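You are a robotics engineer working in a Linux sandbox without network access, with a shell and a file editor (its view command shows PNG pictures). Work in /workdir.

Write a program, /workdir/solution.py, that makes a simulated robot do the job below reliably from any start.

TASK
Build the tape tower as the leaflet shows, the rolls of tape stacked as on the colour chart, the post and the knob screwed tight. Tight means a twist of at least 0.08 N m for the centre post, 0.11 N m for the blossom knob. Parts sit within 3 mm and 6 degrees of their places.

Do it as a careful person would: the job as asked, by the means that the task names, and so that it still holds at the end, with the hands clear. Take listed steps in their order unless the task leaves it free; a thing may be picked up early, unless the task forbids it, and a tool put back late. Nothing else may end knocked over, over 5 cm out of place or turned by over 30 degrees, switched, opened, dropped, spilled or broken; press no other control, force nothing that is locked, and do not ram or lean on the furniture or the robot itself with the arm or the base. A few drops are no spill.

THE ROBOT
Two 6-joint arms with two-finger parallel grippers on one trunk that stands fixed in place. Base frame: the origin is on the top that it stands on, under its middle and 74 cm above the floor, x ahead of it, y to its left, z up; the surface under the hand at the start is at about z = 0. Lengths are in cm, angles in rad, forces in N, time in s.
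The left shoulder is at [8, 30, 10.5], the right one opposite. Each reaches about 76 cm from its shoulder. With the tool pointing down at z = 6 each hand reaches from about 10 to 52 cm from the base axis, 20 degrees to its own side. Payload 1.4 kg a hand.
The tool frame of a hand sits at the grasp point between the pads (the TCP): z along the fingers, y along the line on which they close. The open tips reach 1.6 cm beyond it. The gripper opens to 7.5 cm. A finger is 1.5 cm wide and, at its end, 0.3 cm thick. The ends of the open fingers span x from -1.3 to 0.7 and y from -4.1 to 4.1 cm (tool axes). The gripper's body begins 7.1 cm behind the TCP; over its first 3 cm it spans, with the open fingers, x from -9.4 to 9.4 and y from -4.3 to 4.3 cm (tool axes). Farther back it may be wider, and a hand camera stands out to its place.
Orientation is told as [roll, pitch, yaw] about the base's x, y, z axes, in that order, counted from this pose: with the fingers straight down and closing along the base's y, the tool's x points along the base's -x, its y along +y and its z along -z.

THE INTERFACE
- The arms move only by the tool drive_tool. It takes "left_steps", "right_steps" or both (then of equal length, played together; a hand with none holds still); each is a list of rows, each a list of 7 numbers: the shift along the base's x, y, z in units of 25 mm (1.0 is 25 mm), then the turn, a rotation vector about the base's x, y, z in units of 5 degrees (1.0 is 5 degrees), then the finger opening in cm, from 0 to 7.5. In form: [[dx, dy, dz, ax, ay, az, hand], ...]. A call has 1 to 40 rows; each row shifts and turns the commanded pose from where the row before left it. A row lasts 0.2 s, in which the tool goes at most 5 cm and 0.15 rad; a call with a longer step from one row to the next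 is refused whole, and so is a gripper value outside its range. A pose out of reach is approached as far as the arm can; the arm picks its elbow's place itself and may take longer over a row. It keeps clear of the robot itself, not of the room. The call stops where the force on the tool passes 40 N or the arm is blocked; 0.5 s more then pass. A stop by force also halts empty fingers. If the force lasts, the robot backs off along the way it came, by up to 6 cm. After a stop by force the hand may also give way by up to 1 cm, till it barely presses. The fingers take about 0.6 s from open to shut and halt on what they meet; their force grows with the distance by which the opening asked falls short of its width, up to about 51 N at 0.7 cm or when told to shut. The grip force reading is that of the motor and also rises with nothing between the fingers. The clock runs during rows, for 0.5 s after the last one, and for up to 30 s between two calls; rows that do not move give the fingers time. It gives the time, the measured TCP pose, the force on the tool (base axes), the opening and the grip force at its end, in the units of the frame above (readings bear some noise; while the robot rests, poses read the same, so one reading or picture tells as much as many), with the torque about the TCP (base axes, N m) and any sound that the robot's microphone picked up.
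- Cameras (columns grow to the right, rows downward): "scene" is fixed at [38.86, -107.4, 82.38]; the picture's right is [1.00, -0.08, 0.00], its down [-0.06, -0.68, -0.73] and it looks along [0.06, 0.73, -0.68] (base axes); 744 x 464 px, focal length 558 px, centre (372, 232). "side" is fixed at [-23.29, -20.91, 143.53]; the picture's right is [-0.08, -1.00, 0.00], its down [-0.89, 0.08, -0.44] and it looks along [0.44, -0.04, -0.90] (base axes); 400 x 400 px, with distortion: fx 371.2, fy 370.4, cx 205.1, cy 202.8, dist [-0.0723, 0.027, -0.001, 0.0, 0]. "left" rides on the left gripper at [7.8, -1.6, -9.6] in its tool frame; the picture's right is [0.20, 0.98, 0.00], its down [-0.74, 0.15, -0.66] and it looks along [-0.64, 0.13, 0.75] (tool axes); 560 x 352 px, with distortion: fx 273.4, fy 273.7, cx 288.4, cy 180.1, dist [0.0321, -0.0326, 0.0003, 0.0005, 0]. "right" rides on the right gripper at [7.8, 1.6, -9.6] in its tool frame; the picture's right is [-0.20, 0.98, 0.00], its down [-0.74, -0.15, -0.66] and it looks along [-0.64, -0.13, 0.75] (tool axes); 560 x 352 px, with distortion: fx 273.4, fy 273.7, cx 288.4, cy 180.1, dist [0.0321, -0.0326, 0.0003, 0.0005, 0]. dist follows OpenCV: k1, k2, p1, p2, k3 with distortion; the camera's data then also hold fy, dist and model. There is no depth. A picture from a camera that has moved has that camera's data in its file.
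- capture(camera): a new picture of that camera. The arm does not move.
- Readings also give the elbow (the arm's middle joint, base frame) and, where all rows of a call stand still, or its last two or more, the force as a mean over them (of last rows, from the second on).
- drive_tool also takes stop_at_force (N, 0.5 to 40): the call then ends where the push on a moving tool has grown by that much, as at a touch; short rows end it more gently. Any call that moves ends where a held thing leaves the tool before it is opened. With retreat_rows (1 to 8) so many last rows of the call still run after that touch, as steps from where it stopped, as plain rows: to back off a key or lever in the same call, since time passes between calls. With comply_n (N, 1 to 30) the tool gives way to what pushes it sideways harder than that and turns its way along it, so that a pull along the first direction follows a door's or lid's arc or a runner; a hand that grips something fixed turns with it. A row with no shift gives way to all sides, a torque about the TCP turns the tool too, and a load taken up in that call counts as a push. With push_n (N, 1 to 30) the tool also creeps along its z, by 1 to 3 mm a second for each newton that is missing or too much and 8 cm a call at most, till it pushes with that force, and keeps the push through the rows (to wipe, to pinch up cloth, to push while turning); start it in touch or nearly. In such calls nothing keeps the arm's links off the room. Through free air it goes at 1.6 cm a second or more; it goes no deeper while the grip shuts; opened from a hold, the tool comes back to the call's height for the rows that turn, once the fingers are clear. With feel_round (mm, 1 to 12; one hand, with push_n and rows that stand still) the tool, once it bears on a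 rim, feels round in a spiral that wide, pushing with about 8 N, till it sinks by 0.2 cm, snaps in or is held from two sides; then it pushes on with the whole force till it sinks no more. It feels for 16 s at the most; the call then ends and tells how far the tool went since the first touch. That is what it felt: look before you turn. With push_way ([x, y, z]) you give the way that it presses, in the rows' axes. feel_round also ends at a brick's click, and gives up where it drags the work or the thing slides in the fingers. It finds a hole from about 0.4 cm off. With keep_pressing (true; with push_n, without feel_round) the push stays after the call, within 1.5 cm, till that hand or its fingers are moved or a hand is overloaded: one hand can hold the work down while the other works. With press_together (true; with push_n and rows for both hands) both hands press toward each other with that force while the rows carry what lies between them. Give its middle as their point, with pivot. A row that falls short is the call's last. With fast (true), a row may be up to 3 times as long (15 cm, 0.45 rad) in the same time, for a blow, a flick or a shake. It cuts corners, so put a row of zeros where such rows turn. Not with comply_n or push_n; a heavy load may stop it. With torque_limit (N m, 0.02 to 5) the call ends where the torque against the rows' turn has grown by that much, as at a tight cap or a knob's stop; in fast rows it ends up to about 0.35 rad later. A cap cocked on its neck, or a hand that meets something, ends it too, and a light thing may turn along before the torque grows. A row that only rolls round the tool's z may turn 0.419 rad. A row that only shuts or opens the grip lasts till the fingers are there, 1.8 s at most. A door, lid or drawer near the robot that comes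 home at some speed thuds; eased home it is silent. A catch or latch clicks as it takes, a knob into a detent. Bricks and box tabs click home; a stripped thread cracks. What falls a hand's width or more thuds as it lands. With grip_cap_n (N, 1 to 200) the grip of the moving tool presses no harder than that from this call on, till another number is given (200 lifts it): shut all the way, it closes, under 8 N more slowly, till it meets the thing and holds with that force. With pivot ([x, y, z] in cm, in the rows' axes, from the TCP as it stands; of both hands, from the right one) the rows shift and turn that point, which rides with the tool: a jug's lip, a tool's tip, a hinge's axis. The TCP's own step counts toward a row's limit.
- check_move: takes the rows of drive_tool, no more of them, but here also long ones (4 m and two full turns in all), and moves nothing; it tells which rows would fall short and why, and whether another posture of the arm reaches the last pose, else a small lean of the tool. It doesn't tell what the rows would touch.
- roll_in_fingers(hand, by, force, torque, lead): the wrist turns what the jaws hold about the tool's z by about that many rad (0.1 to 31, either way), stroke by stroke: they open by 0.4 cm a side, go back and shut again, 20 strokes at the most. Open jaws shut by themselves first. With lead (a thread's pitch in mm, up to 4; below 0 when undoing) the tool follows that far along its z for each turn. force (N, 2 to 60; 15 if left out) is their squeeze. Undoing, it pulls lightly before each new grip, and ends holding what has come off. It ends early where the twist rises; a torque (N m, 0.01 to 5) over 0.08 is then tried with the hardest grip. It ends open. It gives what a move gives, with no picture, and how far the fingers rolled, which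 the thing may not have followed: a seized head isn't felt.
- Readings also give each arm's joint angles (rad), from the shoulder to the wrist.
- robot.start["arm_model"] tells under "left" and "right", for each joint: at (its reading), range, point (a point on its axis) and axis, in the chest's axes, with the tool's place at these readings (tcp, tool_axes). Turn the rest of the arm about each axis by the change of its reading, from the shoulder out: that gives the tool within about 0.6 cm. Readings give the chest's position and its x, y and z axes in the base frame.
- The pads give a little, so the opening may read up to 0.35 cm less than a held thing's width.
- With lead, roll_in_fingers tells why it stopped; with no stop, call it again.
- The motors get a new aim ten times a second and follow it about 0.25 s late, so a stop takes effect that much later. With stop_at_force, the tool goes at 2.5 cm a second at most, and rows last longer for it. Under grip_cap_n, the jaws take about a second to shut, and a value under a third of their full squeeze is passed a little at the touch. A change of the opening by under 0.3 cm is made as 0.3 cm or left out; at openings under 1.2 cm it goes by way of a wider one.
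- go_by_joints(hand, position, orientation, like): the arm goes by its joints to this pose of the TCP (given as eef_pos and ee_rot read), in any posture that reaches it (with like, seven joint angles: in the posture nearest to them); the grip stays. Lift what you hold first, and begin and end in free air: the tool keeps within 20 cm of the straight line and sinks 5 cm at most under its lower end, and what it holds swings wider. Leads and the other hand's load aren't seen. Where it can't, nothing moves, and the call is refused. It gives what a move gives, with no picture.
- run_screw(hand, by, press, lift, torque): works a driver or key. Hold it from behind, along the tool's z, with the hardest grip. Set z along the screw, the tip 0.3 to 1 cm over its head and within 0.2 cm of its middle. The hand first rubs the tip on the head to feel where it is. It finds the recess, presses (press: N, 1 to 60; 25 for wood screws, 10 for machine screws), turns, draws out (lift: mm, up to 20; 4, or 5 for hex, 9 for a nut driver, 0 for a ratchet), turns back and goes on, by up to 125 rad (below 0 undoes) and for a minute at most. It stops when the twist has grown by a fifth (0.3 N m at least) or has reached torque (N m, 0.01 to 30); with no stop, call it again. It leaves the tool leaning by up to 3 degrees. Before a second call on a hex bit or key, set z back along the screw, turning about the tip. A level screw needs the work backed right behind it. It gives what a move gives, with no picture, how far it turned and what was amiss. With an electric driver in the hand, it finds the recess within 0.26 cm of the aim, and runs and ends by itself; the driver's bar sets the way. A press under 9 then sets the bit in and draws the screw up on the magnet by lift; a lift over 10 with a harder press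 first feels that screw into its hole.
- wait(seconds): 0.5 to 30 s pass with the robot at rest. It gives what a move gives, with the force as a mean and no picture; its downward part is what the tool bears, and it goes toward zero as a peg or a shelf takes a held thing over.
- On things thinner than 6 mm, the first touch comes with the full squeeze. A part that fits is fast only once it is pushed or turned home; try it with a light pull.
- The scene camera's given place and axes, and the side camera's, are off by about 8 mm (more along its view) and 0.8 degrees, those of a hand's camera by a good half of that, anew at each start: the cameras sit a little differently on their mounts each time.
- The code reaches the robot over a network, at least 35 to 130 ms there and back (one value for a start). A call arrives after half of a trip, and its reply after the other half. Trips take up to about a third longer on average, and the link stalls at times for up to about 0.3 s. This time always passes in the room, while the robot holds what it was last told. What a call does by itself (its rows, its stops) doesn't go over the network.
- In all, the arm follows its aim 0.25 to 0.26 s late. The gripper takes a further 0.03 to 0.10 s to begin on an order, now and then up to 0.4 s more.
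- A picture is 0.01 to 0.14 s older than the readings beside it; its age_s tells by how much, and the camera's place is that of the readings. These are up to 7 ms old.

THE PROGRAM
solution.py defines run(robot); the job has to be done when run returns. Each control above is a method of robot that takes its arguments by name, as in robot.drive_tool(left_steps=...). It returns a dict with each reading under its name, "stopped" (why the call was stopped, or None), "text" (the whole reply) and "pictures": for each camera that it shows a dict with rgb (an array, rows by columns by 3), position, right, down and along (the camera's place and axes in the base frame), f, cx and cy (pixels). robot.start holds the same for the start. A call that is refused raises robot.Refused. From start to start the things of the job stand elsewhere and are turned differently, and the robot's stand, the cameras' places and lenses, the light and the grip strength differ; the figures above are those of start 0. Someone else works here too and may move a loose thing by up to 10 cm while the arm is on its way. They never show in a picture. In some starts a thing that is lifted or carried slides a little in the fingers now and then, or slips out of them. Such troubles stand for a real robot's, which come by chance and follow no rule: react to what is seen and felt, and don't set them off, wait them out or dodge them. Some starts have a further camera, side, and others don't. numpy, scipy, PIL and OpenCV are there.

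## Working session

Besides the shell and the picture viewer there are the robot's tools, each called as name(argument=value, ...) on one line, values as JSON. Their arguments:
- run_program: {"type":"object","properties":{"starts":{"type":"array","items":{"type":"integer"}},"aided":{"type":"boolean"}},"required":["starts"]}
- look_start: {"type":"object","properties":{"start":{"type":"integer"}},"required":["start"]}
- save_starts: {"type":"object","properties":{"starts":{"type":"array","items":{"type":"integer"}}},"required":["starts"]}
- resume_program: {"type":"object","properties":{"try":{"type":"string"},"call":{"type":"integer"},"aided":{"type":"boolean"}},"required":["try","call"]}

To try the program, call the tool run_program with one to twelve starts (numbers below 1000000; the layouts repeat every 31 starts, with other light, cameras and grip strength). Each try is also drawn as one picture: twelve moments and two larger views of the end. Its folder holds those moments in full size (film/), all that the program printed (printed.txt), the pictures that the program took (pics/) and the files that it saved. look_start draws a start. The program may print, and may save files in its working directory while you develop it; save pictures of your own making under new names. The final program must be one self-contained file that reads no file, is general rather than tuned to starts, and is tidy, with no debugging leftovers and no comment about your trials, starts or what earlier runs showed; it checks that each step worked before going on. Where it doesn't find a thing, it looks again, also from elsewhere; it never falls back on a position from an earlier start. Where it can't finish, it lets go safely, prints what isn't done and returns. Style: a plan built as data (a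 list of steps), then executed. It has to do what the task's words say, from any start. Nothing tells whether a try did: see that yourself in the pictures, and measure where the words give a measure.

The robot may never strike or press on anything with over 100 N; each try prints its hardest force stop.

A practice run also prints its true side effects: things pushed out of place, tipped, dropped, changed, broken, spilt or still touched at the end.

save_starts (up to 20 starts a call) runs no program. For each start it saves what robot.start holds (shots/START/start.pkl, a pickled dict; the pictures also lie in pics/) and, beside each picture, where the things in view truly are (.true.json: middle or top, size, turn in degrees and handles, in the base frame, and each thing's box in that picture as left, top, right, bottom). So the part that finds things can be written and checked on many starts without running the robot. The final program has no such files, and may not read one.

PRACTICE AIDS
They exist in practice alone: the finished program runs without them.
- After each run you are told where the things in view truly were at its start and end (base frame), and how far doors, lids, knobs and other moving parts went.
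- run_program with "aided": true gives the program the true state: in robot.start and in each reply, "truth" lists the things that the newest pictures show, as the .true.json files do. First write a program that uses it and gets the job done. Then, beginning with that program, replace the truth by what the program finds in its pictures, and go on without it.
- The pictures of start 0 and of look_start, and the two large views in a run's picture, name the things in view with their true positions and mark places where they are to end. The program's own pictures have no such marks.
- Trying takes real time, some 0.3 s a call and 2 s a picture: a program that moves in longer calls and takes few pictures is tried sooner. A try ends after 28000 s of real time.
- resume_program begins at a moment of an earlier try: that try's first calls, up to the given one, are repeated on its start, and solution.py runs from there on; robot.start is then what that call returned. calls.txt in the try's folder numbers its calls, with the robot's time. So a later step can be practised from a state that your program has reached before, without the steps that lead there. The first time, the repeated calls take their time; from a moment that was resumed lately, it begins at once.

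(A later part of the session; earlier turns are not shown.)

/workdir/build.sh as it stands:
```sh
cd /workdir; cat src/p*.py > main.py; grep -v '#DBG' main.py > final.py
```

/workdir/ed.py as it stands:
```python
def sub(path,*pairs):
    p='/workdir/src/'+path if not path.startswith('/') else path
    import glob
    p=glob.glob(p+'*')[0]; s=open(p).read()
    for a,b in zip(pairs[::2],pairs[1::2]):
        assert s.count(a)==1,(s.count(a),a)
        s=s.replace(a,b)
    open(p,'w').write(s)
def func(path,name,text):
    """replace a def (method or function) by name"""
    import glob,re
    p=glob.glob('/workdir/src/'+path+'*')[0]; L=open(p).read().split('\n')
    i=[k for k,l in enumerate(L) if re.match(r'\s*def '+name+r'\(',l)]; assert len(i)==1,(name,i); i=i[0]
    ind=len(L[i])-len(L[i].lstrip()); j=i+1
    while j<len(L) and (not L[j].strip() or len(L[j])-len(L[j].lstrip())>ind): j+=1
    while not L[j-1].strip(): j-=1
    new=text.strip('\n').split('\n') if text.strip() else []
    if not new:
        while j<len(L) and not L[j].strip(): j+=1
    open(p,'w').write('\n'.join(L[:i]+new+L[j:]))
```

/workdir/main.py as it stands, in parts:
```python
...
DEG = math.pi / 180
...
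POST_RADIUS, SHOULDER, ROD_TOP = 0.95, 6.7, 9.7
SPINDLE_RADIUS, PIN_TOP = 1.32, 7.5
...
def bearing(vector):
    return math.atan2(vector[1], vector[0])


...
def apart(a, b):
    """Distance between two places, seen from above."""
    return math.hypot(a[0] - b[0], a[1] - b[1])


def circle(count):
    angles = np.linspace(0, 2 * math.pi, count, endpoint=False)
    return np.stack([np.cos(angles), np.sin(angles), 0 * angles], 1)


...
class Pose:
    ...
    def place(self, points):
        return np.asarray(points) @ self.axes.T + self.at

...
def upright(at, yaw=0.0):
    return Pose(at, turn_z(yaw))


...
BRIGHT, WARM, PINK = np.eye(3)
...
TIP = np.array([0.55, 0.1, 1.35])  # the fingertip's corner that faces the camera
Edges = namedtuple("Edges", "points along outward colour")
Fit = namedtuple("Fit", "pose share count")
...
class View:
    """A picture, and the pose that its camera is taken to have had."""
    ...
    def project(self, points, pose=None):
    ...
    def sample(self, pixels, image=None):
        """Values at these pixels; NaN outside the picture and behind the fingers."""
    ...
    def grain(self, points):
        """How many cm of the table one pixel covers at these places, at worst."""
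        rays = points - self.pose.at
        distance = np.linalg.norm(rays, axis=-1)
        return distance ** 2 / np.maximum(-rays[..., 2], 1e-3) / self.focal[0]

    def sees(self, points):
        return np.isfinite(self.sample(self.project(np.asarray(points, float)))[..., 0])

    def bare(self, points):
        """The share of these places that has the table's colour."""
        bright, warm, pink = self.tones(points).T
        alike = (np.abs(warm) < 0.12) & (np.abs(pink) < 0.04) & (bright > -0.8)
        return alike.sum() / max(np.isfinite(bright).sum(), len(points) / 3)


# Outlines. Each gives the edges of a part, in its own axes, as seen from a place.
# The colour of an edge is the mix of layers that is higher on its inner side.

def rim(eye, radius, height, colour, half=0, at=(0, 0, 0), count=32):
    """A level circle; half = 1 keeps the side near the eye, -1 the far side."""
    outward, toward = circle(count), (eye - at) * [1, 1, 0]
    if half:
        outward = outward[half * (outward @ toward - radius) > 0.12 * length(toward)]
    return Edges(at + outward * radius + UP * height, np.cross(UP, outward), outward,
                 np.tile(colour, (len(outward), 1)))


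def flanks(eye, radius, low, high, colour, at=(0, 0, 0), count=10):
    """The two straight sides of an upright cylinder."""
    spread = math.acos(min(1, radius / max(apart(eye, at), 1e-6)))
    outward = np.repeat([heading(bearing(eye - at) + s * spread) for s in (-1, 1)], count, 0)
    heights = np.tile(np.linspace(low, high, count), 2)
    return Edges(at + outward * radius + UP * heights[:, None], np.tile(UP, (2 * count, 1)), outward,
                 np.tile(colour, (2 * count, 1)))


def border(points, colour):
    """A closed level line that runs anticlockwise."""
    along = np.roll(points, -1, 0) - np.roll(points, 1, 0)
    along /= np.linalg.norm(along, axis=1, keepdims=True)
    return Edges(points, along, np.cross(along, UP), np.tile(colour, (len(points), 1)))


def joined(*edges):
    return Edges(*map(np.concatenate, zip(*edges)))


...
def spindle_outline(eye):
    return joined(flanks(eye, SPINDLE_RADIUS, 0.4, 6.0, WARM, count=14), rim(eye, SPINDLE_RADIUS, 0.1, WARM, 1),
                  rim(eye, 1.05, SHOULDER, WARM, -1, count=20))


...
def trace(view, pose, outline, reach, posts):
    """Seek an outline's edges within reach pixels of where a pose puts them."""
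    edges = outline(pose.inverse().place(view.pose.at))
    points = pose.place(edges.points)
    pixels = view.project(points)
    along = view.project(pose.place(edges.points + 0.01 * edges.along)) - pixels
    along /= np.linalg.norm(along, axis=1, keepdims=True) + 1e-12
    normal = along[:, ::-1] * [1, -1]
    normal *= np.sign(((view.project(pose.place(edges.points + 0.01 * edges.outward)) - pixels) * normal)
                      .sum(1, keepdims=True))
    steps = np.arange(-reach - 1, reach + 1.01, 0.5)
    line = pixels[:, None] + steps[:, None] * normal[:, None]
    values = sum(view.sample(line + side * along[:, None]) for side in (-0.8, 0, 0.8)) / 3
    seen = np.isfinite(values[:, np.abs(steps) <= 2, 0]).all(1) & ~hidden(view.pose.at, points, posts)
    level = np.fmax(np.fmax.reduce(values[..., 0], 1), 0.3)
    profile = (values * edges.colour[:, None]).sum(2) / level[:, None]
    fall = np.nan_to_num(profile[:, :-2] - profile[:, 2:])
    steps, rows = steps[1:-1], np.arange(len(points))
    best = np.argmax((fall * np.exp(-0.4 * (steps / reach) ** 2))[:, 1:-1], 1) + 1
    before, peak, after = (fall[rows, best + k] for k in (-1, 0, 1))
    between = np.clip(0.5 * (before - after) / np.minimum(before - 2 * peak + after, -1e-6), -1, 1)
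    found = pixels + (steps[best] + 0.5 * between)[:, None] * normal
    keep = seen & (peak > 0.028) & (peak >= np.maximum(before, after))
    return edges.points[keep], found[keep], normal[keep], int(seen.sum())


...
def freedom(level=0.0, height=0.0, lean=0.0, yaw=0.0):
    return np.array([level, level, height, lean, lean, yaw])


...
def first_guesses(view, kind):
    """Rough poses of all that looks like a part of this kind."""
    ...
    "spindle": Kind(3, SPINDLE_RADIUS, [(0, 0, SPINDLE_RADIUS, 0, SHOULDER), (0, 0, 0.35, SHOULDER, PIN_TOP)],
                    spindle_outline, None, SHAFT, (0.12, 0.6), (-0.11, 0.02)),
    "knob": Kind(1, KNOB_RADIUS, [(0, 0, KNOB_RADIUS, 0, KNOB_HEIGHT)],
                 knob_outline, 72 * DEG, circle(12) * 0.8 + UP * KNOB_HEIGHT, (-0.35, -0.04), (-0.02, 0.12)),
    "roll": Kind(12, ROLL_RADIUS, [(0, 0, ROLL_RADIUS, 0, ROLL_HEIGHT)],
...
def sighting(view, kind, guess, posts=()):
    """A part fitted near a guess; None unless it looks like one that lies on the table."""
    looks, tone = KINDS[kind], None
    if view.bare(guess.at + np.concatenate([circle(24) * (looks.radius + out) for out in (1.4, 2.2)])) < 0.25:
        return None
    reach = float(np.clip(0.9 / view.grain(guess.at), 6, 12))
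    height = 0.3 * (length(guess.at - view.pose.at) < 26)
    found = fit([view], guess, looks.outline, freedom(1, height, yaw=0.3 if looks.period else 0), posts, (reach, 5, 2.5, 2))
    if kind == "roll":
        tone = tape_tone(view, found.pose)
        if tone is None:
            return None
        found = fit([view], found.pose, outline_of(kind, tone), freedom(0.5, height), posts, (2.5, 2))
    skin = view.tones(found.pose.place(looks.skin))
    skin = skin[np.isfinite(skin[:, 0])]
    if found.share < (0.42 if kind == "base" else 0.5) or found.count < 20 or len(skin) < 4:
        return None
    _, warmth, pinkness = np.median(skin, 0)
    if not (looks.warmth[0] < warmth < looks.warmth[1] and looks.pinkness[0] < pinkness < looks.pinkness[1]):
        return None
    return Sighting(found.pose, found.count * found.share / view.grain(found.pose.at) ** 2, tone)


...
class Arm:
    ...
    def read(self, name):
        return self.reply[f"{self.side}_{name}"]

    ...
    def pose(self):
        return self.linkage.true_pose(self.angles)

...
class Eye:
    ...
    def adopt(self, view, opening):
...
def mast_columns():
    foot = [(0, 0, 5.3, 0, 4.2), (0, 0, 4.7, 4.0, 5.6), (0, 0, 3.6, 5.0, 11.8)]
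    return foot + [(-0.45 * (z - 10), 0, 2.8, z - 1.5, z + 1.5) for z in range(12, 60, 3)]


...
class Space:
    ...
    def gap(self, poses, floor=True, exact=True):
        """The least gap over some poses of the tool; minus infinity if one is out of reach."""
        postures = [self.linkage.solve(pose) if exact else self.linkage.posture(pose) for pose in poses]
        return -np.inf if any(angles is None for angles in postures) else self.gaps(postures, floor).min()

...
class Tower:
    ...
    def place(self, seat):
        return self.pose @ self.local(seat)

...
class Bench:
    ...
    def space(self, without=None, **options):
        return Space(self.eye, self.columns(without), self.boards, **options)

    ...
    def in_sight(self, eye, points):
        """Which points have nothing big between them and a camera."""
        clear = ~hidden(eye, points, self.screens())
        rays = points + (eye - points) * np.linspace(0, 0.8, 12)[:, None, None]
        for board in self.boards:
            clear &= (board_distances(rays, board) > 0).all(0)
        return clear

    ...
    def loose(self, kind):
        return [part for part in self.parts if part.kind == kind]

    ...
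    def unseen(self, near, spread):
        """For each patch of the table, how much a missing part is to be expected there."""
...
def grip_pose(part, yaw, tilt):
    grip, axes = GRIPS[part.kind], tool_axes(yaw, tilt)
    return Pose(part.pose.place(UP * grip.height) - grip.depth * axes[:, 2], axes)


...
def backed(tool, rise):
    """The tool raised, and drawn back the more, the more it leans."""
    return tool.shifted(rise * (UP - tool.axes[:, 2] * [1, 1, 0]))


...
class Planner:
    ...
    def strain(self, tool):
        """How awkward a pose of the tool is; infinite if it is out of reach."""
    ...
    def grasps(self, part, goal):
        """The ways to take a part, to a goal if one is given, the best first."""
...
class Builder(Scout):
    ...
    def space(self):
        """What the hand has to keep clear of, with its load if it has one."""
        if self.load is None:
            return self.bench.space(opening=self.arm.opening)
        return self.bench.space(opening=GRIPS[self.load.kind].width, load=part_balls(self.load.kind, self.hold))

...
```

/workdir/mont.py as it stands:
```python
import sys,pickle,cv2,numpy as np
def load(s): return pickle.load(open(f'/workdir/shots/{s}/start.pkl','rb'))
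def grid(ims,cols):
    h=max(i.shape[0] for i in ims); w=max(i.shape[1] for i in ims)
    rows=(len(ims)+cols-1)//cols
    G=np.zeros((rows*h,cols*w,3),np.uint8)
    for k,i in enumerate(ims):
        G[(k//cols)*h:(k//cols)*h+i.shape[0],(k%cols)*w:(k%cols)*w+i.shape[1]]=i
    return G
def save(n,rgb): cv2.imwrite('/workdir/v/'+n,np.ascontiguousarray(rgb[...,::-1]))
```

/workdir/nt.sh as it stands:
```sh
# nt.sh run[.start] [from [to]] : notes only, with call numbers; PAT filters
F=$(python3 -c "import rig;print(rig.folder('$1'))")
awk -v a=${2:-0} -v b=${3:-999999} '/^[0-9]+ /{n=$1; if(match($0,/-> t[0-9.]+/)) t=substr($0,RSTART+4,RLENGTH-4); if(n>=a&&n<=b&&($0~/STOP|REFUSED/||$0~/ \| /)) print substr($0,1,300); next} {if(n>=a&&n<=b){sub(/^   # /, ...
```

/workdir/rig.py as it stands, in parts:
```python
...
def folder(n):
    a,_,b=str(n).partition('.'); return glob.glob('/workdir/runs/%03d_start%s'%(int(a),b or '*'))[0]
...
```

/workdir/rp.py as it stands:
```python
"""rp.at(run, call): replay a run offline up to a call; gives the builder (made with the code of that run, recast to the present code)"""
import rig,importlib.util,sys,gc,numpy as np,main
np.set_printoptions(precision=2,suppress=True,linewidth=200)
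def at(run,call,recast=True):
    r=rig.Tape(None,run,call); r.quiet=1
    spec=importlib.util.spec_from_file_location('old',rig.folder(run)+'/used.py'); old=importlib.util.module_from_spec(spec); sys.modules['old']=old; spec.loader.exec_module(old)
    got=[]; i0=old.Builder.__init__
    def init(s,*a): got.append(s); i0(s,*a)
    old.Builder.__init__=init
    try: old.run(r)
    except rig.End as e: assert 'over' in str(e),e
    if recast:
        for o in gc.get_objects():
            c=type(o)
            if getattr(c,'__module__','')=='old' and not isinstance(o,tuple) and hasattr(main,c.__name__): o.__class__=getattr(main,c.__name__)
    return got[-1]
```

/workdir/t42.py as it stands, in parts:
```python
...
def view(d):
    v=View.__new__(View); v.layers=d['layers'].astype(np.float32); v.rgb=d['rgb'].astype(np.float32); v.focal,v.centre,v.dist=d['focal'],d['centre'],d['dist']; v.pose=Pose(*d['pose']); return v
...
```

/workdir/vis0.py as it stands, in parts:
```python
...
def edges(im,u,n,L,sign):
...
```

View /workdir/v/a.png

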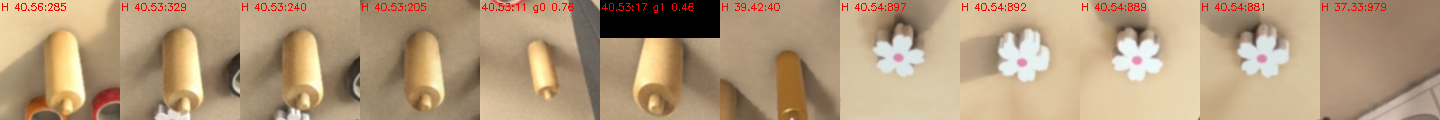

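```bash
cd /workdir && cat > /tmp/e.py <<'EOF'
from ed import *
sub('p2', '''    profile = (values * edges.colour[:, None]).sum(2) / level[:, None]
    fall = np.nan_to_num(profile[:, :-2] - profile[:, 2:])
''', '''    falls = np.nan_to_num(values[:, :-2] - values[:, 2:]) / level[:, None, None]
    fall = (falls * edges.colour[:, None]).sum(2) + edges.shading[:, None] * np.abs(falls[..., 0])
''', '"points along outward colour"', '"points along outward colour shading"',
'''                 np.tile(colour, (2 * count, 1)))''', '''                 np.tile(colour, (2 * count, 1)), np.zeros(2 * count))''',
'''np.tile(colour, (len(points), 1)))''', '''np.tile(colour, (len(points), 1)), np.zeros(len(points)))''',
'''np.tile(colour, (len(outward), 1)))''', '''np.tile(colour, (len(outward), 1)), np.zeros(len(outward)))''',
'''    return joined(flanks(eye, SPINDLE_RADIUS, 0.4, 6.0, WARM, count=14), rim(eye, SPINDLE_RADIUS, 0.1, WARM, 1),
                  rim(eye, 1.05, SHOULDER, WARM, -1, count=20))''',
'''    edges = joined(flanks(eye, SPINDLE_RADIUS, 0.4, 6.0, WARM, count=14), rim(eye, SPINDLE_RADIUS, 0.1, WARM, 1),
                   rim(eye, 1.05, SHOULDER, WARM, -1, count=20))
    return edges._replace(shading=edges.shading + SH)''',
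'''(-0.35, -0.04), (-0.02, 0.12)),''', '''(-0.65, -0.04), (-0.04, 0.12)),''',
'''(0.12, 0.6), (-0.11, 0.02)),''', '''(0.08, 0.6), (-0.13, 0.03)),''',
'''CARD = ''', '''import os; SH = float(os.environ.get("SH", 0.4))  #DBG
CARD = ''')
EOF
PYTHONPATH=/workdir python3 /tmp/e.py; sh build.sh; export OMP_NUM_THREADS=1 OPENBLAS_NUM_THREADS=1; for s in 0.25 0.8; do (SH=$s python3 t47.py spindle | sed "s/^/$s /") & done; wait; SH=0.5 python3 t47.py spindle,knob
```

```text
0.8 spindle {'n': 107, 'guess': 105, 'fit': 103, 'both': 100, 'hn': 84, 'hok': 84} fp 4 share [0.62 0.71 0.79] skin [[-0.24, 0.08, 0.38, 0.47, 0.5], [-0.13, -0.08, -0.04, -0.02, -0.0]]
0.25 spindle {'n': 107, 'guess': 105, 'fit': 103, 'both': 101, 'hn': 84, 'hok': 84} fp 0 share [0.53 0.65 0.77] skin [[-0.24, 0.08, 0.38, 0.47, 0.5], [-0.13, -0.08, -0.04, -0.02, -0.0]]
spindle {'n': 107, 'guess': 105, 'fit': 103, 'both': 101, 'hn': 84, 'hok': 84} fp 2 share [0.51 0.67 0.8 ] skin [[-0.24, 0.08, 0.38, 0.47, 0.5], [-0.13, -0.08, -0.04, -0.02, -0.0]]
knob {'n': 34, 'guess': 34, 'fit': 34, 'both': 34, 'hn': 33, 'hok': 32} fp 0 share [0.64 0.69 0.82] skin [[-0.34, -0.29, -0.2, -0.15, -0.15], [0.01, 0.03, 0.04, 0.05, 0.05]]
```

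```bash
cd /workdir && cat > /tmp/e.py <<'EOF'
from ed import *
sub('p2', '''import os; SH = float(os.environ.get("SH", 0.4))  #DBG
''', '', 'edges.shading + SH)', 'edges.shading + 0.3)',
'''    if not (looks.warmth[0] < warmth < looks.warmth[1] and looks.pinkness[0] < pinkness < looks.pinkness[1]):
        return None
''', '''    bleached = np.nanmedian(view.sample(view.project(found.pose.place(looks.skin)), view.rgb)[:, 0]) > 247
    if not (looks.warmth[0] - 0.35 * bleached < warmth < looks.warmth[1] and looks.pinkness[0] < pinkness < looks.pinkness[1]):
        return None
''', '''# The colour of an edge is the mix of layers that is higher on its inner side.
''', '''# The colour of an edge is the mix of layers that is higher on its inner side;
# its shading is how much a step in brightness counts, whichever way it goes.
''')
EOF
PYTHONPATH=/workdir python3 /tmp/e.py; sh build.sh; export OMP_NUM_THREADS=1 OPENBLAS_NUM_THREADS=1; sh nt.sh 40.43 270 330 | cut -c1-260 | head; grep -E "^(29|30|31)[0-9] check" runs/040_start43/trace.txt | head -3 | cut -c1-300
cat > t48.py <<'EOF'
import rp,rig; from main import *
import pickle
n=next(int(l.split()[0]) for l in __import__('subprocess').getoutput('sh nt.sh 40.43').split('\n') if "can't be reached" in l)
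B=rp.at('40.43',n); P=B.planner; b=B.bench
print([(p.kind,p.pose.at.round(1)[:2].tolist()) for p in b.parts]); part=b.loose('spindle')[0]
radial=bearing(part.pose.at-B.foot); print(radial/DEG)
fixed=b.fixed; res=[]
for spin in range(-120,121,15):
  for tilt in range(-55,46,5):
    t=grip_pose(part,radial+spin*DEG,tilt*DEG)
    if P.strain(t)<np.inf:
        g=[]
        for cols in (mast_columns(),fixed[len(mast_columns()):],[]):
            b.fixed=cols; sp=b.space(part,opening=4.1,floor=0.); g.append(min(sp.gap([backed(t,r)],floor=False,exact=False) for r in (0,2.5,5,7.5)))
        res.append((min(g),spin,tilt,np.round(g,2)))
b.fixed=fixed
for r in sorted(res,key=lambda r:-r[0])[:8]: print(r)
print(len(list(itertools.islice(P.grasps(part,None),40))))
EOF
python3 t48.py
```

```text
276 REST spindle -.05 [-.06 .]
279 CONFIRM spindle [0 . -.02] .0 .74 35
279 DONE set a spindle on the back right peg
311 TROUBLE set a spindle on the front peg the part can't be reached
314 overlook [36.08 -21.44 -.11] 106.0 .79 169
314 TROUBLE set a spindle on the front peg the part can't be reached
317 overlook [36. -21.31 -.06] 106.2 .81 171
317 TROUBLE set a spindle on the front peg the part can't be reached
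320 overlook [35.95 -21.33 -.08] 106.2 .81 166
320 TROUBLE set a spindle on the front peg the part can't be reached
Trouble while trying to set a spindle on the front peg: the part can't be reached
[('plate', [59.7, -29.7]), ('roll', [42.9, -10.6]), ('roll', [43.1, -35.5]), ('roll', [41.5, -43.3]), ('roll', [49.9, -15.2]), ('roll', [69.4, -40.4]), ('roll', [15.1, 3.4]), ('knob', [17.6, -12.3]), ('roll', [33.8, 2.7]), ('roll', [21.5, -19.4]), ('roll', [9.1, 10.6]), ('roll', [31.9, -36.8]), ('roll', [35.2, -47.7]), ('roll', [66.6, -48.9]), ('spindle', [-2.0, 41.3])]
96.3876132925567
0
```

```bash
cd /workdir && export OMP_NUM_THREADS=1 OPENBLAS_NUM_THREADS=1; cat > t49.py <<'EOF'
import rp,rig; from main import *
from mont import save,grid
B=rp.at('40.43',311); b=B.bench; part=b.loose('spindle')[0]; v=part.view; print(part.weight,v.pose.at,v.grain(part.pose.at))
im=v.rgb.astype(np.uint8).copy(); cv2.circle(im,tuple(v.project(part.pose.at).astype(int).tolist()),12,(255,0,0)); ims=[im]
tape=rig.read(rig.folder('40.43')+'/tape.pkl'); P=np.array([2.8,-8.7,0])
for n,(name,k,r) in enumerate(tape[:312]):
    if name=='capture' and (n<60 or n>279):
        v=B.eye.adopt(View(r['pictures']['right']),7.5); s=v.sees(P+SHAFT).mean()
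        print(n,v.pose.at.round(0).tolist(),s.round(1),end='; ')
        if s>.5 and v.grain(P)<.3:
            g=[x.at for x in first_guesses(v,'spindle') if apart(x.at,P)<3]; f=fit([v],upright(P),spindle_outline,freedom(1,.3),(),(10,5,2.5,2))
            print('\n>>',n,'%.2f'%v.grain(P),b.in_sight(v.pose.at,P[None]+UP),'bare %.2f'%v.bare(P+np.concatenate([circle(24)*(1.32+o) for o in (1.4,2.2)])),len(g),f.pose.at,f[1:]); ims.append(v.rgb.astype(np.uint8))
c=b.cells; k=np.linalg.norm(c-P,axis=1)<4.5
print(np.c_[c[k,:2],b.grains[k],b.beyond[k],b.unseen(b.tower.pose.at,45)[k]])
save('a.png',grid(ims[:3],3))
EOF
python3 t49.py
```

```text
Trouble while trying to set a spindle on the front peg: the part can't be reached
144.25363503033077 [ 4.8   6.23 22.81] 0.2874451927322286
3 [17.0, -17.0, 24.0] 0.2; 5 [10.0, -18.0, 25.0] 0.0; 7 [32.0, -21.0, 24.0] 0.0; 9 [17.0, -22.0, 25.0] 0.0; 11 [19.0, -10.0, 25.0] 0.0; 13 [21.0, -26.0, 27.0] 0.0; 15 [27.0, -38.0, 21.0] 0.0; 17 [29.0, -25.0, 22.0] 0.0; 19 [18.0, -49.0, 24.0] 0.8; 21 [18.0, -37.0, 26.0] 0.0; 23 [33.0, -39.0, 25.0] 0.0; 25 [13.0, -42.0, 25.0] 0.0; 27 [19.0, -45.0, 25.0] 0.0; 29 [41.0, -38.0, 23.0] 0.0; 31 [20.0, -10.0, 23.0] 0.0; 33 [38.0, -30.0, 23.0] 0.0; 35 [34.0, -36.0, 23.0] 0.0; 37 [3.0, -10.0, 26.0] 0.0; 39 [27.0, -34.0, 26.0] 0.0; 41 [41.0, -38.0, 23.0] 0.0; 43 [14.0, 5.0, 23.0] 0.0; 45 [14.0, 2.0, 23.0] 0.0; 47 [21.0, -14.0, 26.0] 0.0; 49 [-3.0, -11.0, 26.0] 0.0; 51 [31.0, -43.0, 23.0] 0.0; 53 [42.0, -29.0, 23.0] 0.0; 56 [39.0, -24.0, 21.0] 0.0; 59 [40.0, -24.0, 16.0] 0.0; 281 [11.0, -11.0, 23.0] 0.0; 283 [11.0, -11.0, 23.0] 0.0; 285 [37.0, -38.0, 23.0] 0.0; 287 [27.0, -34.0, 26.0] 0.0; 289 [16.0, -11.0, 26.0] 0.0; 291 [25.0, -40.0, 26.0] 0.0; 293 [6.0, -10.0, 23.0] 0.0; 295 [42.0, -29.0, 23.0] 0.0; 297 [34.0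, -36.0, 23.0] 0.0; 299 [10.0, -9.0, 26.0] 0.0; 301 [22.0, -44.0, 26.0] 0.0; 303 [22.0, -2.0, 23.0] 0.0; 305 [38.0, -47.0, 23.0] 0.0; 307 [23.0, 2.0, 23.0] 0.0; 309 [27.0, -49.0, 23.0] 0.0; 311 [5.0, 6.0, 23.0] 0.0; [[  0.   -12.     0.14  16.44   0.  ]
 [  0.    -9.     0.12  15.41   0.  ]
 [  0.    -6.     0.6   14.37   0.  ]
 [  3.   -12.     0.12  13.62   0.  ]
 [  3.    -9.     0.12  12.59   0.  ]
 [  3.    -6.     0.14  11.56   0.  ]
 [  6.    -9.     0.12   9.77   0.  ]
 [  6.    -6.     0.13   8.74   0.  ]]
```

```bash
cd /workdir; wc -l src/*; cat build.sh; cat src/p1_base.py src/p5_bench.py
```

```text
   250 src/p1_base.py
   518 src/p2_vision.py
   198 src/p3_arm.py
   169 src/p4_room.py
   243 src/p5_bench.py
   109 src/p6_look.py
   195 src/p7_plan.py
   445 src/p8_build.py
    74 src/p9_job.py
  2201 total
cd /workdir; cat src/p*.py > main.py; grep -v '#DBG' main.py > final.py
"""Builds the tape tower: centre post, spindles, rolls, top plate and blossom knob.

The arm nearest to the parts does the work. It first looks round with its hand
camera, which tells both where the parts are and how far its own readings are
off. It then works through a plan, looking before every grip and after every
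step. Lengths are in cm, angles in rad, forces in N and twists in N m.
"""
import functools
import heapq
import itertools
import math
from collections import namedtuple
from dataclasses import dataclass

import cv2
import numpy as np
from scipy.optimize import least_squares, linear_sum_assignment
from scipy.spatial.transform import Rotation

note = lambda *a: None  #DBG
DEG = math.pi / 180
UP = np.array([0.0, 0.0, 1.0])
FINGERS_DOWN = np.diag([-1.0, 1.0, -1.0])
OPEN = 7.5

# Sizes of the parts.
BASE_RADIUS, BASE_TOP = 7.8, 2.0
PEG_CIRCLE, PEG_RADIUS, PEG_TOP, STUD_TOP = 4.8, 0.47, 3.37, 3.37
POST_RADIUS, SHOULDER, ROD_TOP = 0.95, 6.7, 9.7
SPINDLE_RADIUS, PIN_TOP = 1.32, 7.5
ROLL_RADIUS, ROLL_CORE, ROLL_BORE, ROLL_HEIGHT = 2.04, 1.66, 1.5, 1.5
PLATE_THICKNESS, PLATE_CORNER, HUB_RADIUS, HUB_TOP = 0.5, 1.7, 1.45, 2.0
KNOB_RADIUS, KNOB_HEIGHT = 1.68, 2.05

# The colour chart: the stacks from the bottom up, in the order of the leaflet.
# Each names its peg; the pegs count anticlockwise, seen from above.
CHART = {
    "back left": (0, ("red", "orange", "yellow", "white")),
    "back right": (2, ("blue", "teal", "green", "grey")),
    "front": (1, ("black", "brown", "purple", "pink")),
}

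# How each tape looks beside the table: brightness, warmth and pinkness.
TAPES = {
    "red": (-0.48, 0.68, 0.44), "orange": (-0.26, 0.92, -0.07), "yellow": (-0.06, 0.78, -0.37),
    "white": (0.31, -0.20, 0.02), "blue": (-0.41, -1.05, 0.15), "teal": (-0.27, -0.88, -0.35),
    "green": (-0.44, -0.27, -0.56), "grey": (-0.12, -0.20, 0.03), "black": (-0.85, -0.14, 0.02),
    "brown": (-0.52, 0.34, 0.06), "purple": (-0.27, -0.44, 0.55), "pink": (0.08, 0.00, 0.32),
}


class Trouble(Exception):
    """Something did not go as it should; the step may be tried again."""


# ---------------------------------------------------------------- geometry

def turn(vector):
    return cv2.Rodrigues(np.asarray(vector, float))[0]


def turn_vector(matrix):
    return Rotation.from_matrix(matrix).as_rotvec()


def turn_x(angle):
    c, s = math.cos(angle), math.sin(angle)
    return np.array([[1, 0, 0], [0, c, -s], [0, s, c]])


def turn_y(angle):
    c, s = math.cos(angle), math.sin(angle)
    return np.array([[c, 0, s], [0, 1, 0], [-s, 0, c]])


def turn_z(angle):
    c, s = math.cos(angle), math.sin(angle)
    return np.array([[c, -s, 0], [s, c, 0], [0, 0, 1]])


def squared(matrix):
    u, _, v = np.linalg.svd(matrix)
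    return u @ v


def heading(angle):
    return np.array([math.cos(angle), math.sin(angle), 0.0])


def bearing(vector):
    return math.atan2(vector[1], vector[0])


def wrapped(angle, period=2 * math.pi):
    return (angle + period / 2) % period - period / 2


def length(vector):
    return float(np.linalg.norm(vector))


def apart(a, b):
    """Distance between two places, seen from above."""
    return math.hypot(a[0] - b[0], a[1] - b[1])


def circle(count):
    angles = np.linspace(0, 2 * math.pi, count, endpoint=False)
    return np.stack([np.cos(angles), np.sin(angles), 0 * angles], 1)


def tool_axes(yaw, tilt, roll=0.0):
    """Fingers pointing down, leaned by tilt toward the bearing yaw, then rolled."""
    return turn_z(yaw) @ turn_y(-tilt) @ FINGERS_DOWN @ turn_z(roll)


class Pose:
    """A place and three axes (the columns of a matrix)."""

    def __init__(self, at=(0, 0, 0), axes=None):
        self.at = np.array(at, float)
        self.axes = np.eye(3) if axes is None else axes

    def __matmul__(self, other):
        return Pose(self.place(other.at), self.axes @ other.axes)

    def place(self, points):
        return np.asarray(points) @ self.axes.T + self.at

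    def inverse(self):
        return Pose(-self.at @ self.axes, self.axes.T)

    def shifted(self, shift):
        return Pose(self.at + shift, self.axes)

    def turned(self, vector, pivot=None):
        pivot = self.at if pivot is None else pivot
        matrix = turn(vector)
        return Pose(pivot + matrix @ (self.at - pivot), matrix @ self.axes)

    def to(self, other):
        """The shift and the turn that lead to another pose."""
        return other.at - self.at, turn_vector(other.axes @ self.axes.T)

    @property
    def yaw(self):
        return bearing(self.axes[:, 0])

    @property
    def lean(self):
        return math.acos(np.clip(self.axes[2, 2], -1, 1))


def upright(at, yaw=0.0):
    return Pose(at, turn_z(yaw))


def straight(start, end, step=1.0):
    """Poses along the straight way from one pose to another, without the first."""
    shift, spin = start.to(end)
    count = max(1, math.ceil(max(length(shift) / step, length(spin) / (0.04 * step))))
    return [start.turned(spin * k / count).shifted(shift * k / count) for k in range(1, count + 1)]


# -------------------------------------------------------------- kinematics

class Linkage:
    """Closed-form kinematics of one arm, with the errors of its readings.

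    errors: zero offsets of joints 2 to 6, sag of joints 2 to 4 under the arm's
    weight, two tilts of the foot and its height.
    """

    ERROR_SPREAD = np.array([1.5 * DEG, 1.5 * DEG, 3 * DEG, 3 * DEG, 4 * DEG,
                             0.5 * DEG, 0.5 * DEG, 0.5 * DEG, 1.5 * DEG, 1.5 * DEG, 0.6])

    def __init__(self, model, chest):
        joints = [k for k, (low, high) in enumerate(model["range"]) if high > low]
        points = np.array(model["point"])[joints] + chest
        axes = np.array(model["axis"])[joints]
        tool = Pose(np.array(model["tcp"]) + chest, squared(np.array(model["tool_axes"]).T))
        wrist = points[4] + axes[4] * ((points[5] - points[4]) @ axes[4])
        self.foot = points[0] * [1, 1, 0]
        self.shoulder = (apart(points[1], points[0]), points[1][2])
        self.links = [length(b - a) for a, b in zip(points[1:4], [points[2], points[3], wrist])]
        self.hand = (tool.at - wrist) @ tool.axes
        self.errors = np.zeros(len(self.ERROR_SPREAD))
        now = self.angles(tool)
        side, frame = heading(now[0] + 90 * DEG), turn_z(now[0]) @ turn_y(now[1:4].sum())
        sense = np.sign((axes * [UP, side, side, side, frame[:, 0], tool.axes[:, 2]]).sum(1))
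        room = np.array(model["range"])[joints] - np.array(model["at"])[joints, None]
        self.limits = np.sort(now[:, None] + sense[:, None] * room)

    def angles(self, tool):
        """Joint angles of the ideal arm for a tool pose; None where it is too far."""
        upper, fore, neck = self.links
        wrist = tool.at - tool.axes @ self.hand - self.foot
        swing = bearing(wrist)
        local = turn_z(-swing) @ tool.axes
        pitch = math.atan2(local[0, 2], local[2, 2]) % (2 * math.pi)
        out = math.hypot(wrist[0], wrist[1]) - self.shoulder[0] - neck * math.sin(pitch)
        up = wrist[2] - self.shoulder[1] - neck * math.cos(pitch)
        cosine = (out ** 2 + up ** 2 - upper ** 2 - fore ** 2) / (2 * upper * fore)
        if abs(cosine) > 1.02:
            return None
        elbow = math.acos(np.clip(cosine, -1, 1))
        lift = math.atan2(out, up) - math.atan2(fore * math.sin(elbow), upper + fore * math.cos(elbow))
        return np.array([swing, lift, elbow, pitch - lift - elbow,
                         -math.asin(np.clip(local[1, 2], -1, 1)), math.atan2(local[1, 0], local[1, 1])])

    def chain(self, angles):
        """Shoulder, elbow, end of the forearm and wrist of the ideal arm."""
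        out = heading(angles[0])
        points = [self.foot + out * self.shoulder[0] + UP * self.shoulder[1]]
        for link, pitch in zip(self.links, np.cumsum(angles[1:4])):
            points.append(points[-1] + link * (out * math.sin(pitch) + UP * math.cos(pitch)))
        return points

    def tool(self, angles):
        axes = turn_z(angles[0]) @ turn_y(angles[1:4].sum()) @ turn_x(angles[4]) @ turn_z(angles[5])
        return Pose(self.chain(angles)[-1] + axes @ self.hand, axes)

    def _offsets(self, angles, errors):
        levers = np.sin(np.cumsum(angles[1:4]))
        loads = np.array([levers @ [1.0, 0.7, 0.3], levers @ [0, 0.7, 0.3], levers[2]])
        return np.r_[0, errors[:3] + errors[5:8] * loads, errors[3:5]]

    def _footing(self, errors):
        return Pose().turned([errors[8], errors[9], 0], self.foot).shifted(UP * errors[10])

    def true_pose(self, angles, errors=None):
        """Where the tool truly is when the joints read these angles."""
        errors = self.errors if errors is None else errors
        return self._footing(errors) @ self.tool(angles + self._offsets(angles, errors))

    def solve(self, tool, margin=2 * DEG):
        """The joint readings that truly bring the tool to a pose; None if out of range."""
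        angles = self.angles(self._footing(self.errors).inverse() @ tool)
        if angles is None:
            return None
        angles = angles - self._offsets(angles, self.errors)
        inside = (angles > self.limits[:, 0] + margin) & (angles < self.limits[:, 1] - margin)
        return angles if inside.all() and angles[2] > 4 * DEG + margin else None

    def posture(self, tool):
        """The same, with the tool leaned a little where the joints' ranges ask for that."""
        sideways = heading(bearing(tool.at - self.foot) - 90 * DEG)
        tries = (self.solve(tool.turned(sideways * lean * DEG), 0.3 * DEG) for lean in sorted(range(-8, 17), key=abs))
        return next((angles for angles in tries if angles is not None), None)



# ------------------------------------------------------ what lies on the table

@dataclass(eq=False)
class Part:
    """A loose part, with the sum of what the pictures have told of it."""
    kind: str
    pose: Pose
    tone: np.ndarray = None
    weight: float = 0.0
    doubts: int = 0
    view: View = None

    @property
    def columns(self):
        return part_columns(self.kind, self.pose)

    def add(self, seen, view):
        if apart(seen.pose.at, self.pose.at) > 1.2:
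            self.weight = 0.0
        share = seen.weight / (seen.weight + self.weight)
        shift, period = seen.pose.at - self.pose.at, KINDS[self.kind].period
        spin = wrapped(seen.pose.yaw - self.pose.yaw, period) if period else 0.0
        self.pose = self.pose.turned(UP * spin * share).shifted(shift * share)
        if seen.tone is not None:
            self.tone = self.tone + (seen.tone - self.tone) * share
        self.weight, self.doubts, self.view = self.weight + seen.weight, 0, view


# A place in the tower: the kind of part that goes there, its peg (None for the
# middle), the height of the part's foot at home, and a roll's colour.
Seat = namedtuple("Seat", "kind peg height colour", defaults=(None,))


def seat_outline(seat):
    return outline_of(seat.kind, seat.colour and np.array(TAPES[seat.colour]))


class Tower:
    """The base and what has been built on it. Its x axis points to the back left peg."""

    def __init__(self, pose):
        self.pose = upright(pose.at, wrapped(pose.yaw - 60 * DEG, 120 * DEG) + 60 * DEG)
        self.filled = []

    @staticmethod
    def local(seat):
        return Pose((0 if seat.peg is None else peg_place(seat.peg)) + UP * seat.height)

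    def place(self, seat):
        return self.pose @ self.local(seat)

    def columns(self, without=None):
        return part_columns("base", self.pose) + [column for seat in self.filled if seat != without
                                                  for column in part_columns(seat.kind, self.place(seat))]

    def outline(self, eye):
        """The edges that the tower shows of its base, bare pegs, post, spindles, and its plate or else its topmost rolls."""
        pieces = [(None, disc_outline(eye))]
        pieces += [(None, peg_outline(eye, peg_place(k))) for k in range(3) if all(s.peg != k for s in self.filled)]
        covered = any(seat.kind == "plate" for seat in self.filled)
        topmost = {seat.peg: seat for seat in self.filled if seat.colour and not covered}
        for seat in self.filled:
            if seat.kind in ("post", "spindle", "plate") or seat in topmost.values():
                at = self.local(seat).at
                edges = seat_outline(seat)(eye - at)
                pieces.append((seat, edges._replace(points=edges.points + at)))
        shown = []
        for own, edges in pieces:
            others = [column for seat in self.filled if seat != own for column in part_columns(seat.kind, self.local(seat))]
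            shown.append(only(edges, ~hidden(eye, edges.points, others)))
        return joined(*shown)

    def track(self, view, posts, steady):
        """Fit the tower anew to a picture; tells whether it shows. If steady, it can only have shifted a little."""
        spread = freedom(0.4, 0.05, 0.004, 0.006 if steady else 0.06)
        for guess in itertools.chain([self.pose], () if steady else self._elsewhere(view)):
            found = fit([view], guess, self.outline, spread, posts, (10, 6, 4, 2.5, 2))
            if found.count > 75 and not steady:
                found = fit([view], found.pose, self.outline, freedom(0.4, 0.2, 0.004, 0.06), posts, (2.5, 2))
            if found.share > 0.35 and found.count > (10 if steady else 18 if guess is self.pose else 45):
                self.pose = upright(found.pose.at, found.pose.yaw)
                self.last = found[1:]  #DBG
                return True
        return False

    def _elsewhere(self, view):
        for guess in first_guesses(view, "base")[:3]:
            if apart(guess.at, self.pose.at) < 14:
                for spin in (0, -12, 12, -24, 24):
                    yield upright(guess.at, self.pose.yaw + spin * DEG)


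class Bench:
    """All that is known of the table, and how well each patch of it has been seen."""

    def __init__(self, eye, fixed):
        self.eye, self.fixed = eye, fixed
        self.parts, self.boards, self.tower = [], [], None
        self.stands, self.load_columns = [], []
        self.beyond, self.last_loss = None, None
        foot = eye.arm.linkage.foot
        cells = np.array([(x, y, 0.0) for x in range(-12, 90, 3) for y in range(-108, 110, 3)])
        reach = np.linalg.norm(cells - foot, axis=1)
        self.cells = cells[(reach > 7) & (reach < 80)]
        self.grains = np.full(len(self.cells), 0.6)

    def columns(self, without=None):
        loose = [column for part in self.parts if part is not without for column in part.columns]
        return self.fixed + self.stands + loose + (self.tower.columns(without) if self.tower else [])

    def space(self, without=None, **options):
        return Space(self.eye, self.columns(without), self.boards, **options)

    def screens(self):
        """Columns that block the view of the table: the robot, its load and the tower as a whole."""
        screens = self.fixed + self.load_columns + pedestal_columns(self.eye.arm.linkage.foot)[:1]
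        if self.tower:
            top = max(column[4] for column in self.tower.columns())
            screens.append((*self.tower.pose.at[:2], 7.2, 0, top if self.tower.filled else BASE_TOP))
        return screens

    def in_sight(self, eye, points):
        """Which points have nothing big between them and a camera."""
        clear = ~hidden(eye, points, self.screens())
        rays = points + (eye - points) * np.linspace(0, 0.8, 12)[:, None, None]
        for board in self.boards:
            clear &= (board_distances(rays, board) > 0).all(0)
        return clear

    def find_boards(self):
        """Place the leaflet and the chart; the wall is just behind the leaflet."""
        frame = self.tower.pose.turned(-60 * DEG * UP)
        leaflet, chart = (find_board(self.eye.views, board, frame) for board in (leaflet_board(), chart_board()))
        self.boards = [board for board in (leaflet, chart) if board]
        if leaflet:
            self.boards.append(Board(leaflet.pose @ Pose([17, 0, 0]), 400.0, 200.0, 0.0, None))
        if chart:
            self.stands = [(*chart.pose.place([-0.6, side, 0])[:2], 1.9, 0, 1.4) for side in np.linspace(-7, 7, 8)]
        return bool(leaflet and chart)

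    def find_base(self, views):
        """Set up the tower where these pictures show the base best."""
        found = [seen for view in views for guess in first_guesses(view, "base")[:2]
                 for seen in [sighting(view, "base", guess)] if seen]
        if found:
            best = max(found, key=lambda seen: seen.weight).pose
            self.tower = Tower(fit(views, best, base_outline, freedom(0.5, yaw=0.2)).pose)
        return bool(found)

    def note_extent(self):
        """Note how far each patch is beyond where the parts lie; so far at least does the table reach."""
        places = [part.pose.at for part in self.parts] + list(self.tower.pose.place(circle(8) * BASE_RADIUS))
        hull = cv2.convexHull(np.float32(places)[:, :2].copy())
        self.beyond = np.array([max(0, -cv2.pointPolygonTest(hull, (x, y), True)) for x, y, _ in self.cells])


    def loose(self, kind):
        return [part for part in self.parts if part.kind == kind]

    def wanted(self, kind):
        """How many parts of a kind are not yet in the tower."""
        return KINDS[kind].count - sum(seat.kind == kind for seat in self.tower.filled)

    def update(self, view):
        """Take in all that a picture shows of the loose parts."""
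        for kind in ("plate", "post", "spindle", "knob", "roll"):
            if self.wanted(kind) or self.loose(kind):
                for seen in self._update_kind(view, kind):
                    if self.eye.learning and kind == "roll":
                        self.eye.mark(view, seen)
        patch = self.cells + np.r_[circle(4) * 2 + UP, [UP * SHOULDER]][:, None]
        shown = view.sees(patch).all(0) & self.in_sight(view.pose.at, self.cells + UP)
        self.grains[shown] = np.minimum(self.grains, view.grain(self.cells))[shown]

    def _update_kind(self, view, kind):
        radius, found = KINDS[kind].radius, []
        known = [part for part in self.loose(kind) if part.pose.lean < 15 * DEG]
        guesses = [part.pose for part in known] + first_guesses(view, kind)
        places = np.reshape([guess.at for guess in guesses], (-1, 3)) + UP
        for guess in itertools.compress(guesses, self.in_sight(view.pose.at, places)):
            if any(apart(guess.at, seen.pose.at) < radius + 1 for seen in found):
                continue
            posts = [c for part in self.parts if apart(part.pose.at, guess.at) > radius + 1 for c in part.columns]
            seen = sighting(view, kind, guess, posts + self.screens())
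            if seen and all(apart(seen.pose.at, other.pose.at) > radius + 1 for other in found):
                found.append(seen)
                part = next((p for p in known if apart(p.pose.at, seen.pose.at) < radius + 1), None)
                if part is None:
                    part = Part(kind, seen.pose, seen.tone)
                    self.parts.append(part)
                part.add(seen, view)
        for part in known:
            if part.view is not view and self._plain_to_see(view, part):
                part.doubts += 2 if view.bare(part.pose.place(KINDS[kind].skin)) > 0.8 else 1
                if part.doubts >= 2 and 1500 * part.doubts / view.grain(part.pose.at) ** 2 > part.weight:
                    self.forget(part)
        return found

    def _plain_to_see(self, view, part):
        points = part_balls(part.kind, part.pose)[:, :3]
        others = [column for other in self.parts if other is not part for column in other.columns]
        shown = view.sees(points) & self.in_sight(view.pose.at, points + UP * 0.1) & ~hidden(view.pose.at, points, others)
        return shown.mean() > 0.9 and view.grain(part.pose.at) < 0.2

    def forget(self, part):
        """A part is no longer where it was: the table round there has to be seen again."""
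        if part in self.parts:
            self.parts.remove(part)
        self.unsee(part.pose.at, 14)

    def unsee(self, at, radius):
        self.last_loss = at
        self.grains[np.linalg.norm(self.cells - at * [1, 1, 0], axis=1) < radius] = 0.6

    def rolls(self):
        """The loose rolls by their colours, shared out so that all fit best."""
        colours = [colour for colour in TAPES if all(seat.colour != colour for seat in self.tower.filled)]
        rolls = self.loose("roll")
        costs = np.reshape([tape_mismatch(roll.tone, colour) for roll in rolls for colour in colours],
                           (len(rolls), len(colours)))
        pairs = zip(*linear_sum_assignment(np.minimum(costs, 0.4) ** 2))
        return {colours[c]: rolls[r] for r, c in pairs if costs[r, c] < 0.3}

    def part_for(self, seat):
        """The loose part that is to go to a seat; None if none is known."""
        if seat.kind == "roll":
            return self.rolls().get(seat.colour)
        return max(self.loose(seat.kind), key=lambda part: part.weight, default=None)

    def complete(self):
        return (len(self.rolls()) >= self.wanted("roll")
                and all(len(self.loose(kind)) >= self.wanted(kind) for kind in ("plate", "post", "spindle", "knob")))

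    def unseen(self, near, spread):
        """For each patch of the table, how much a missing part is to be expected there."""
        free = column_gaps(np.pad(self.cells + UP, ((0, 0), (0, 1)))[:, None], self.screens()) > 1.5
        for board in self.boards:
            free &= board_distances(self.cells, board) > 1.5
        distances = np.linalg.norm(self.cells - near * [1, 1, 0], axis=1)
        chance = np.exp(-(distances / spread) ** 2 - (self.beyond / 18) ** 2)
        return free * chance * np.clip((self.grains - 0.12) / 0.25, 0.01, 1) ** 2
```

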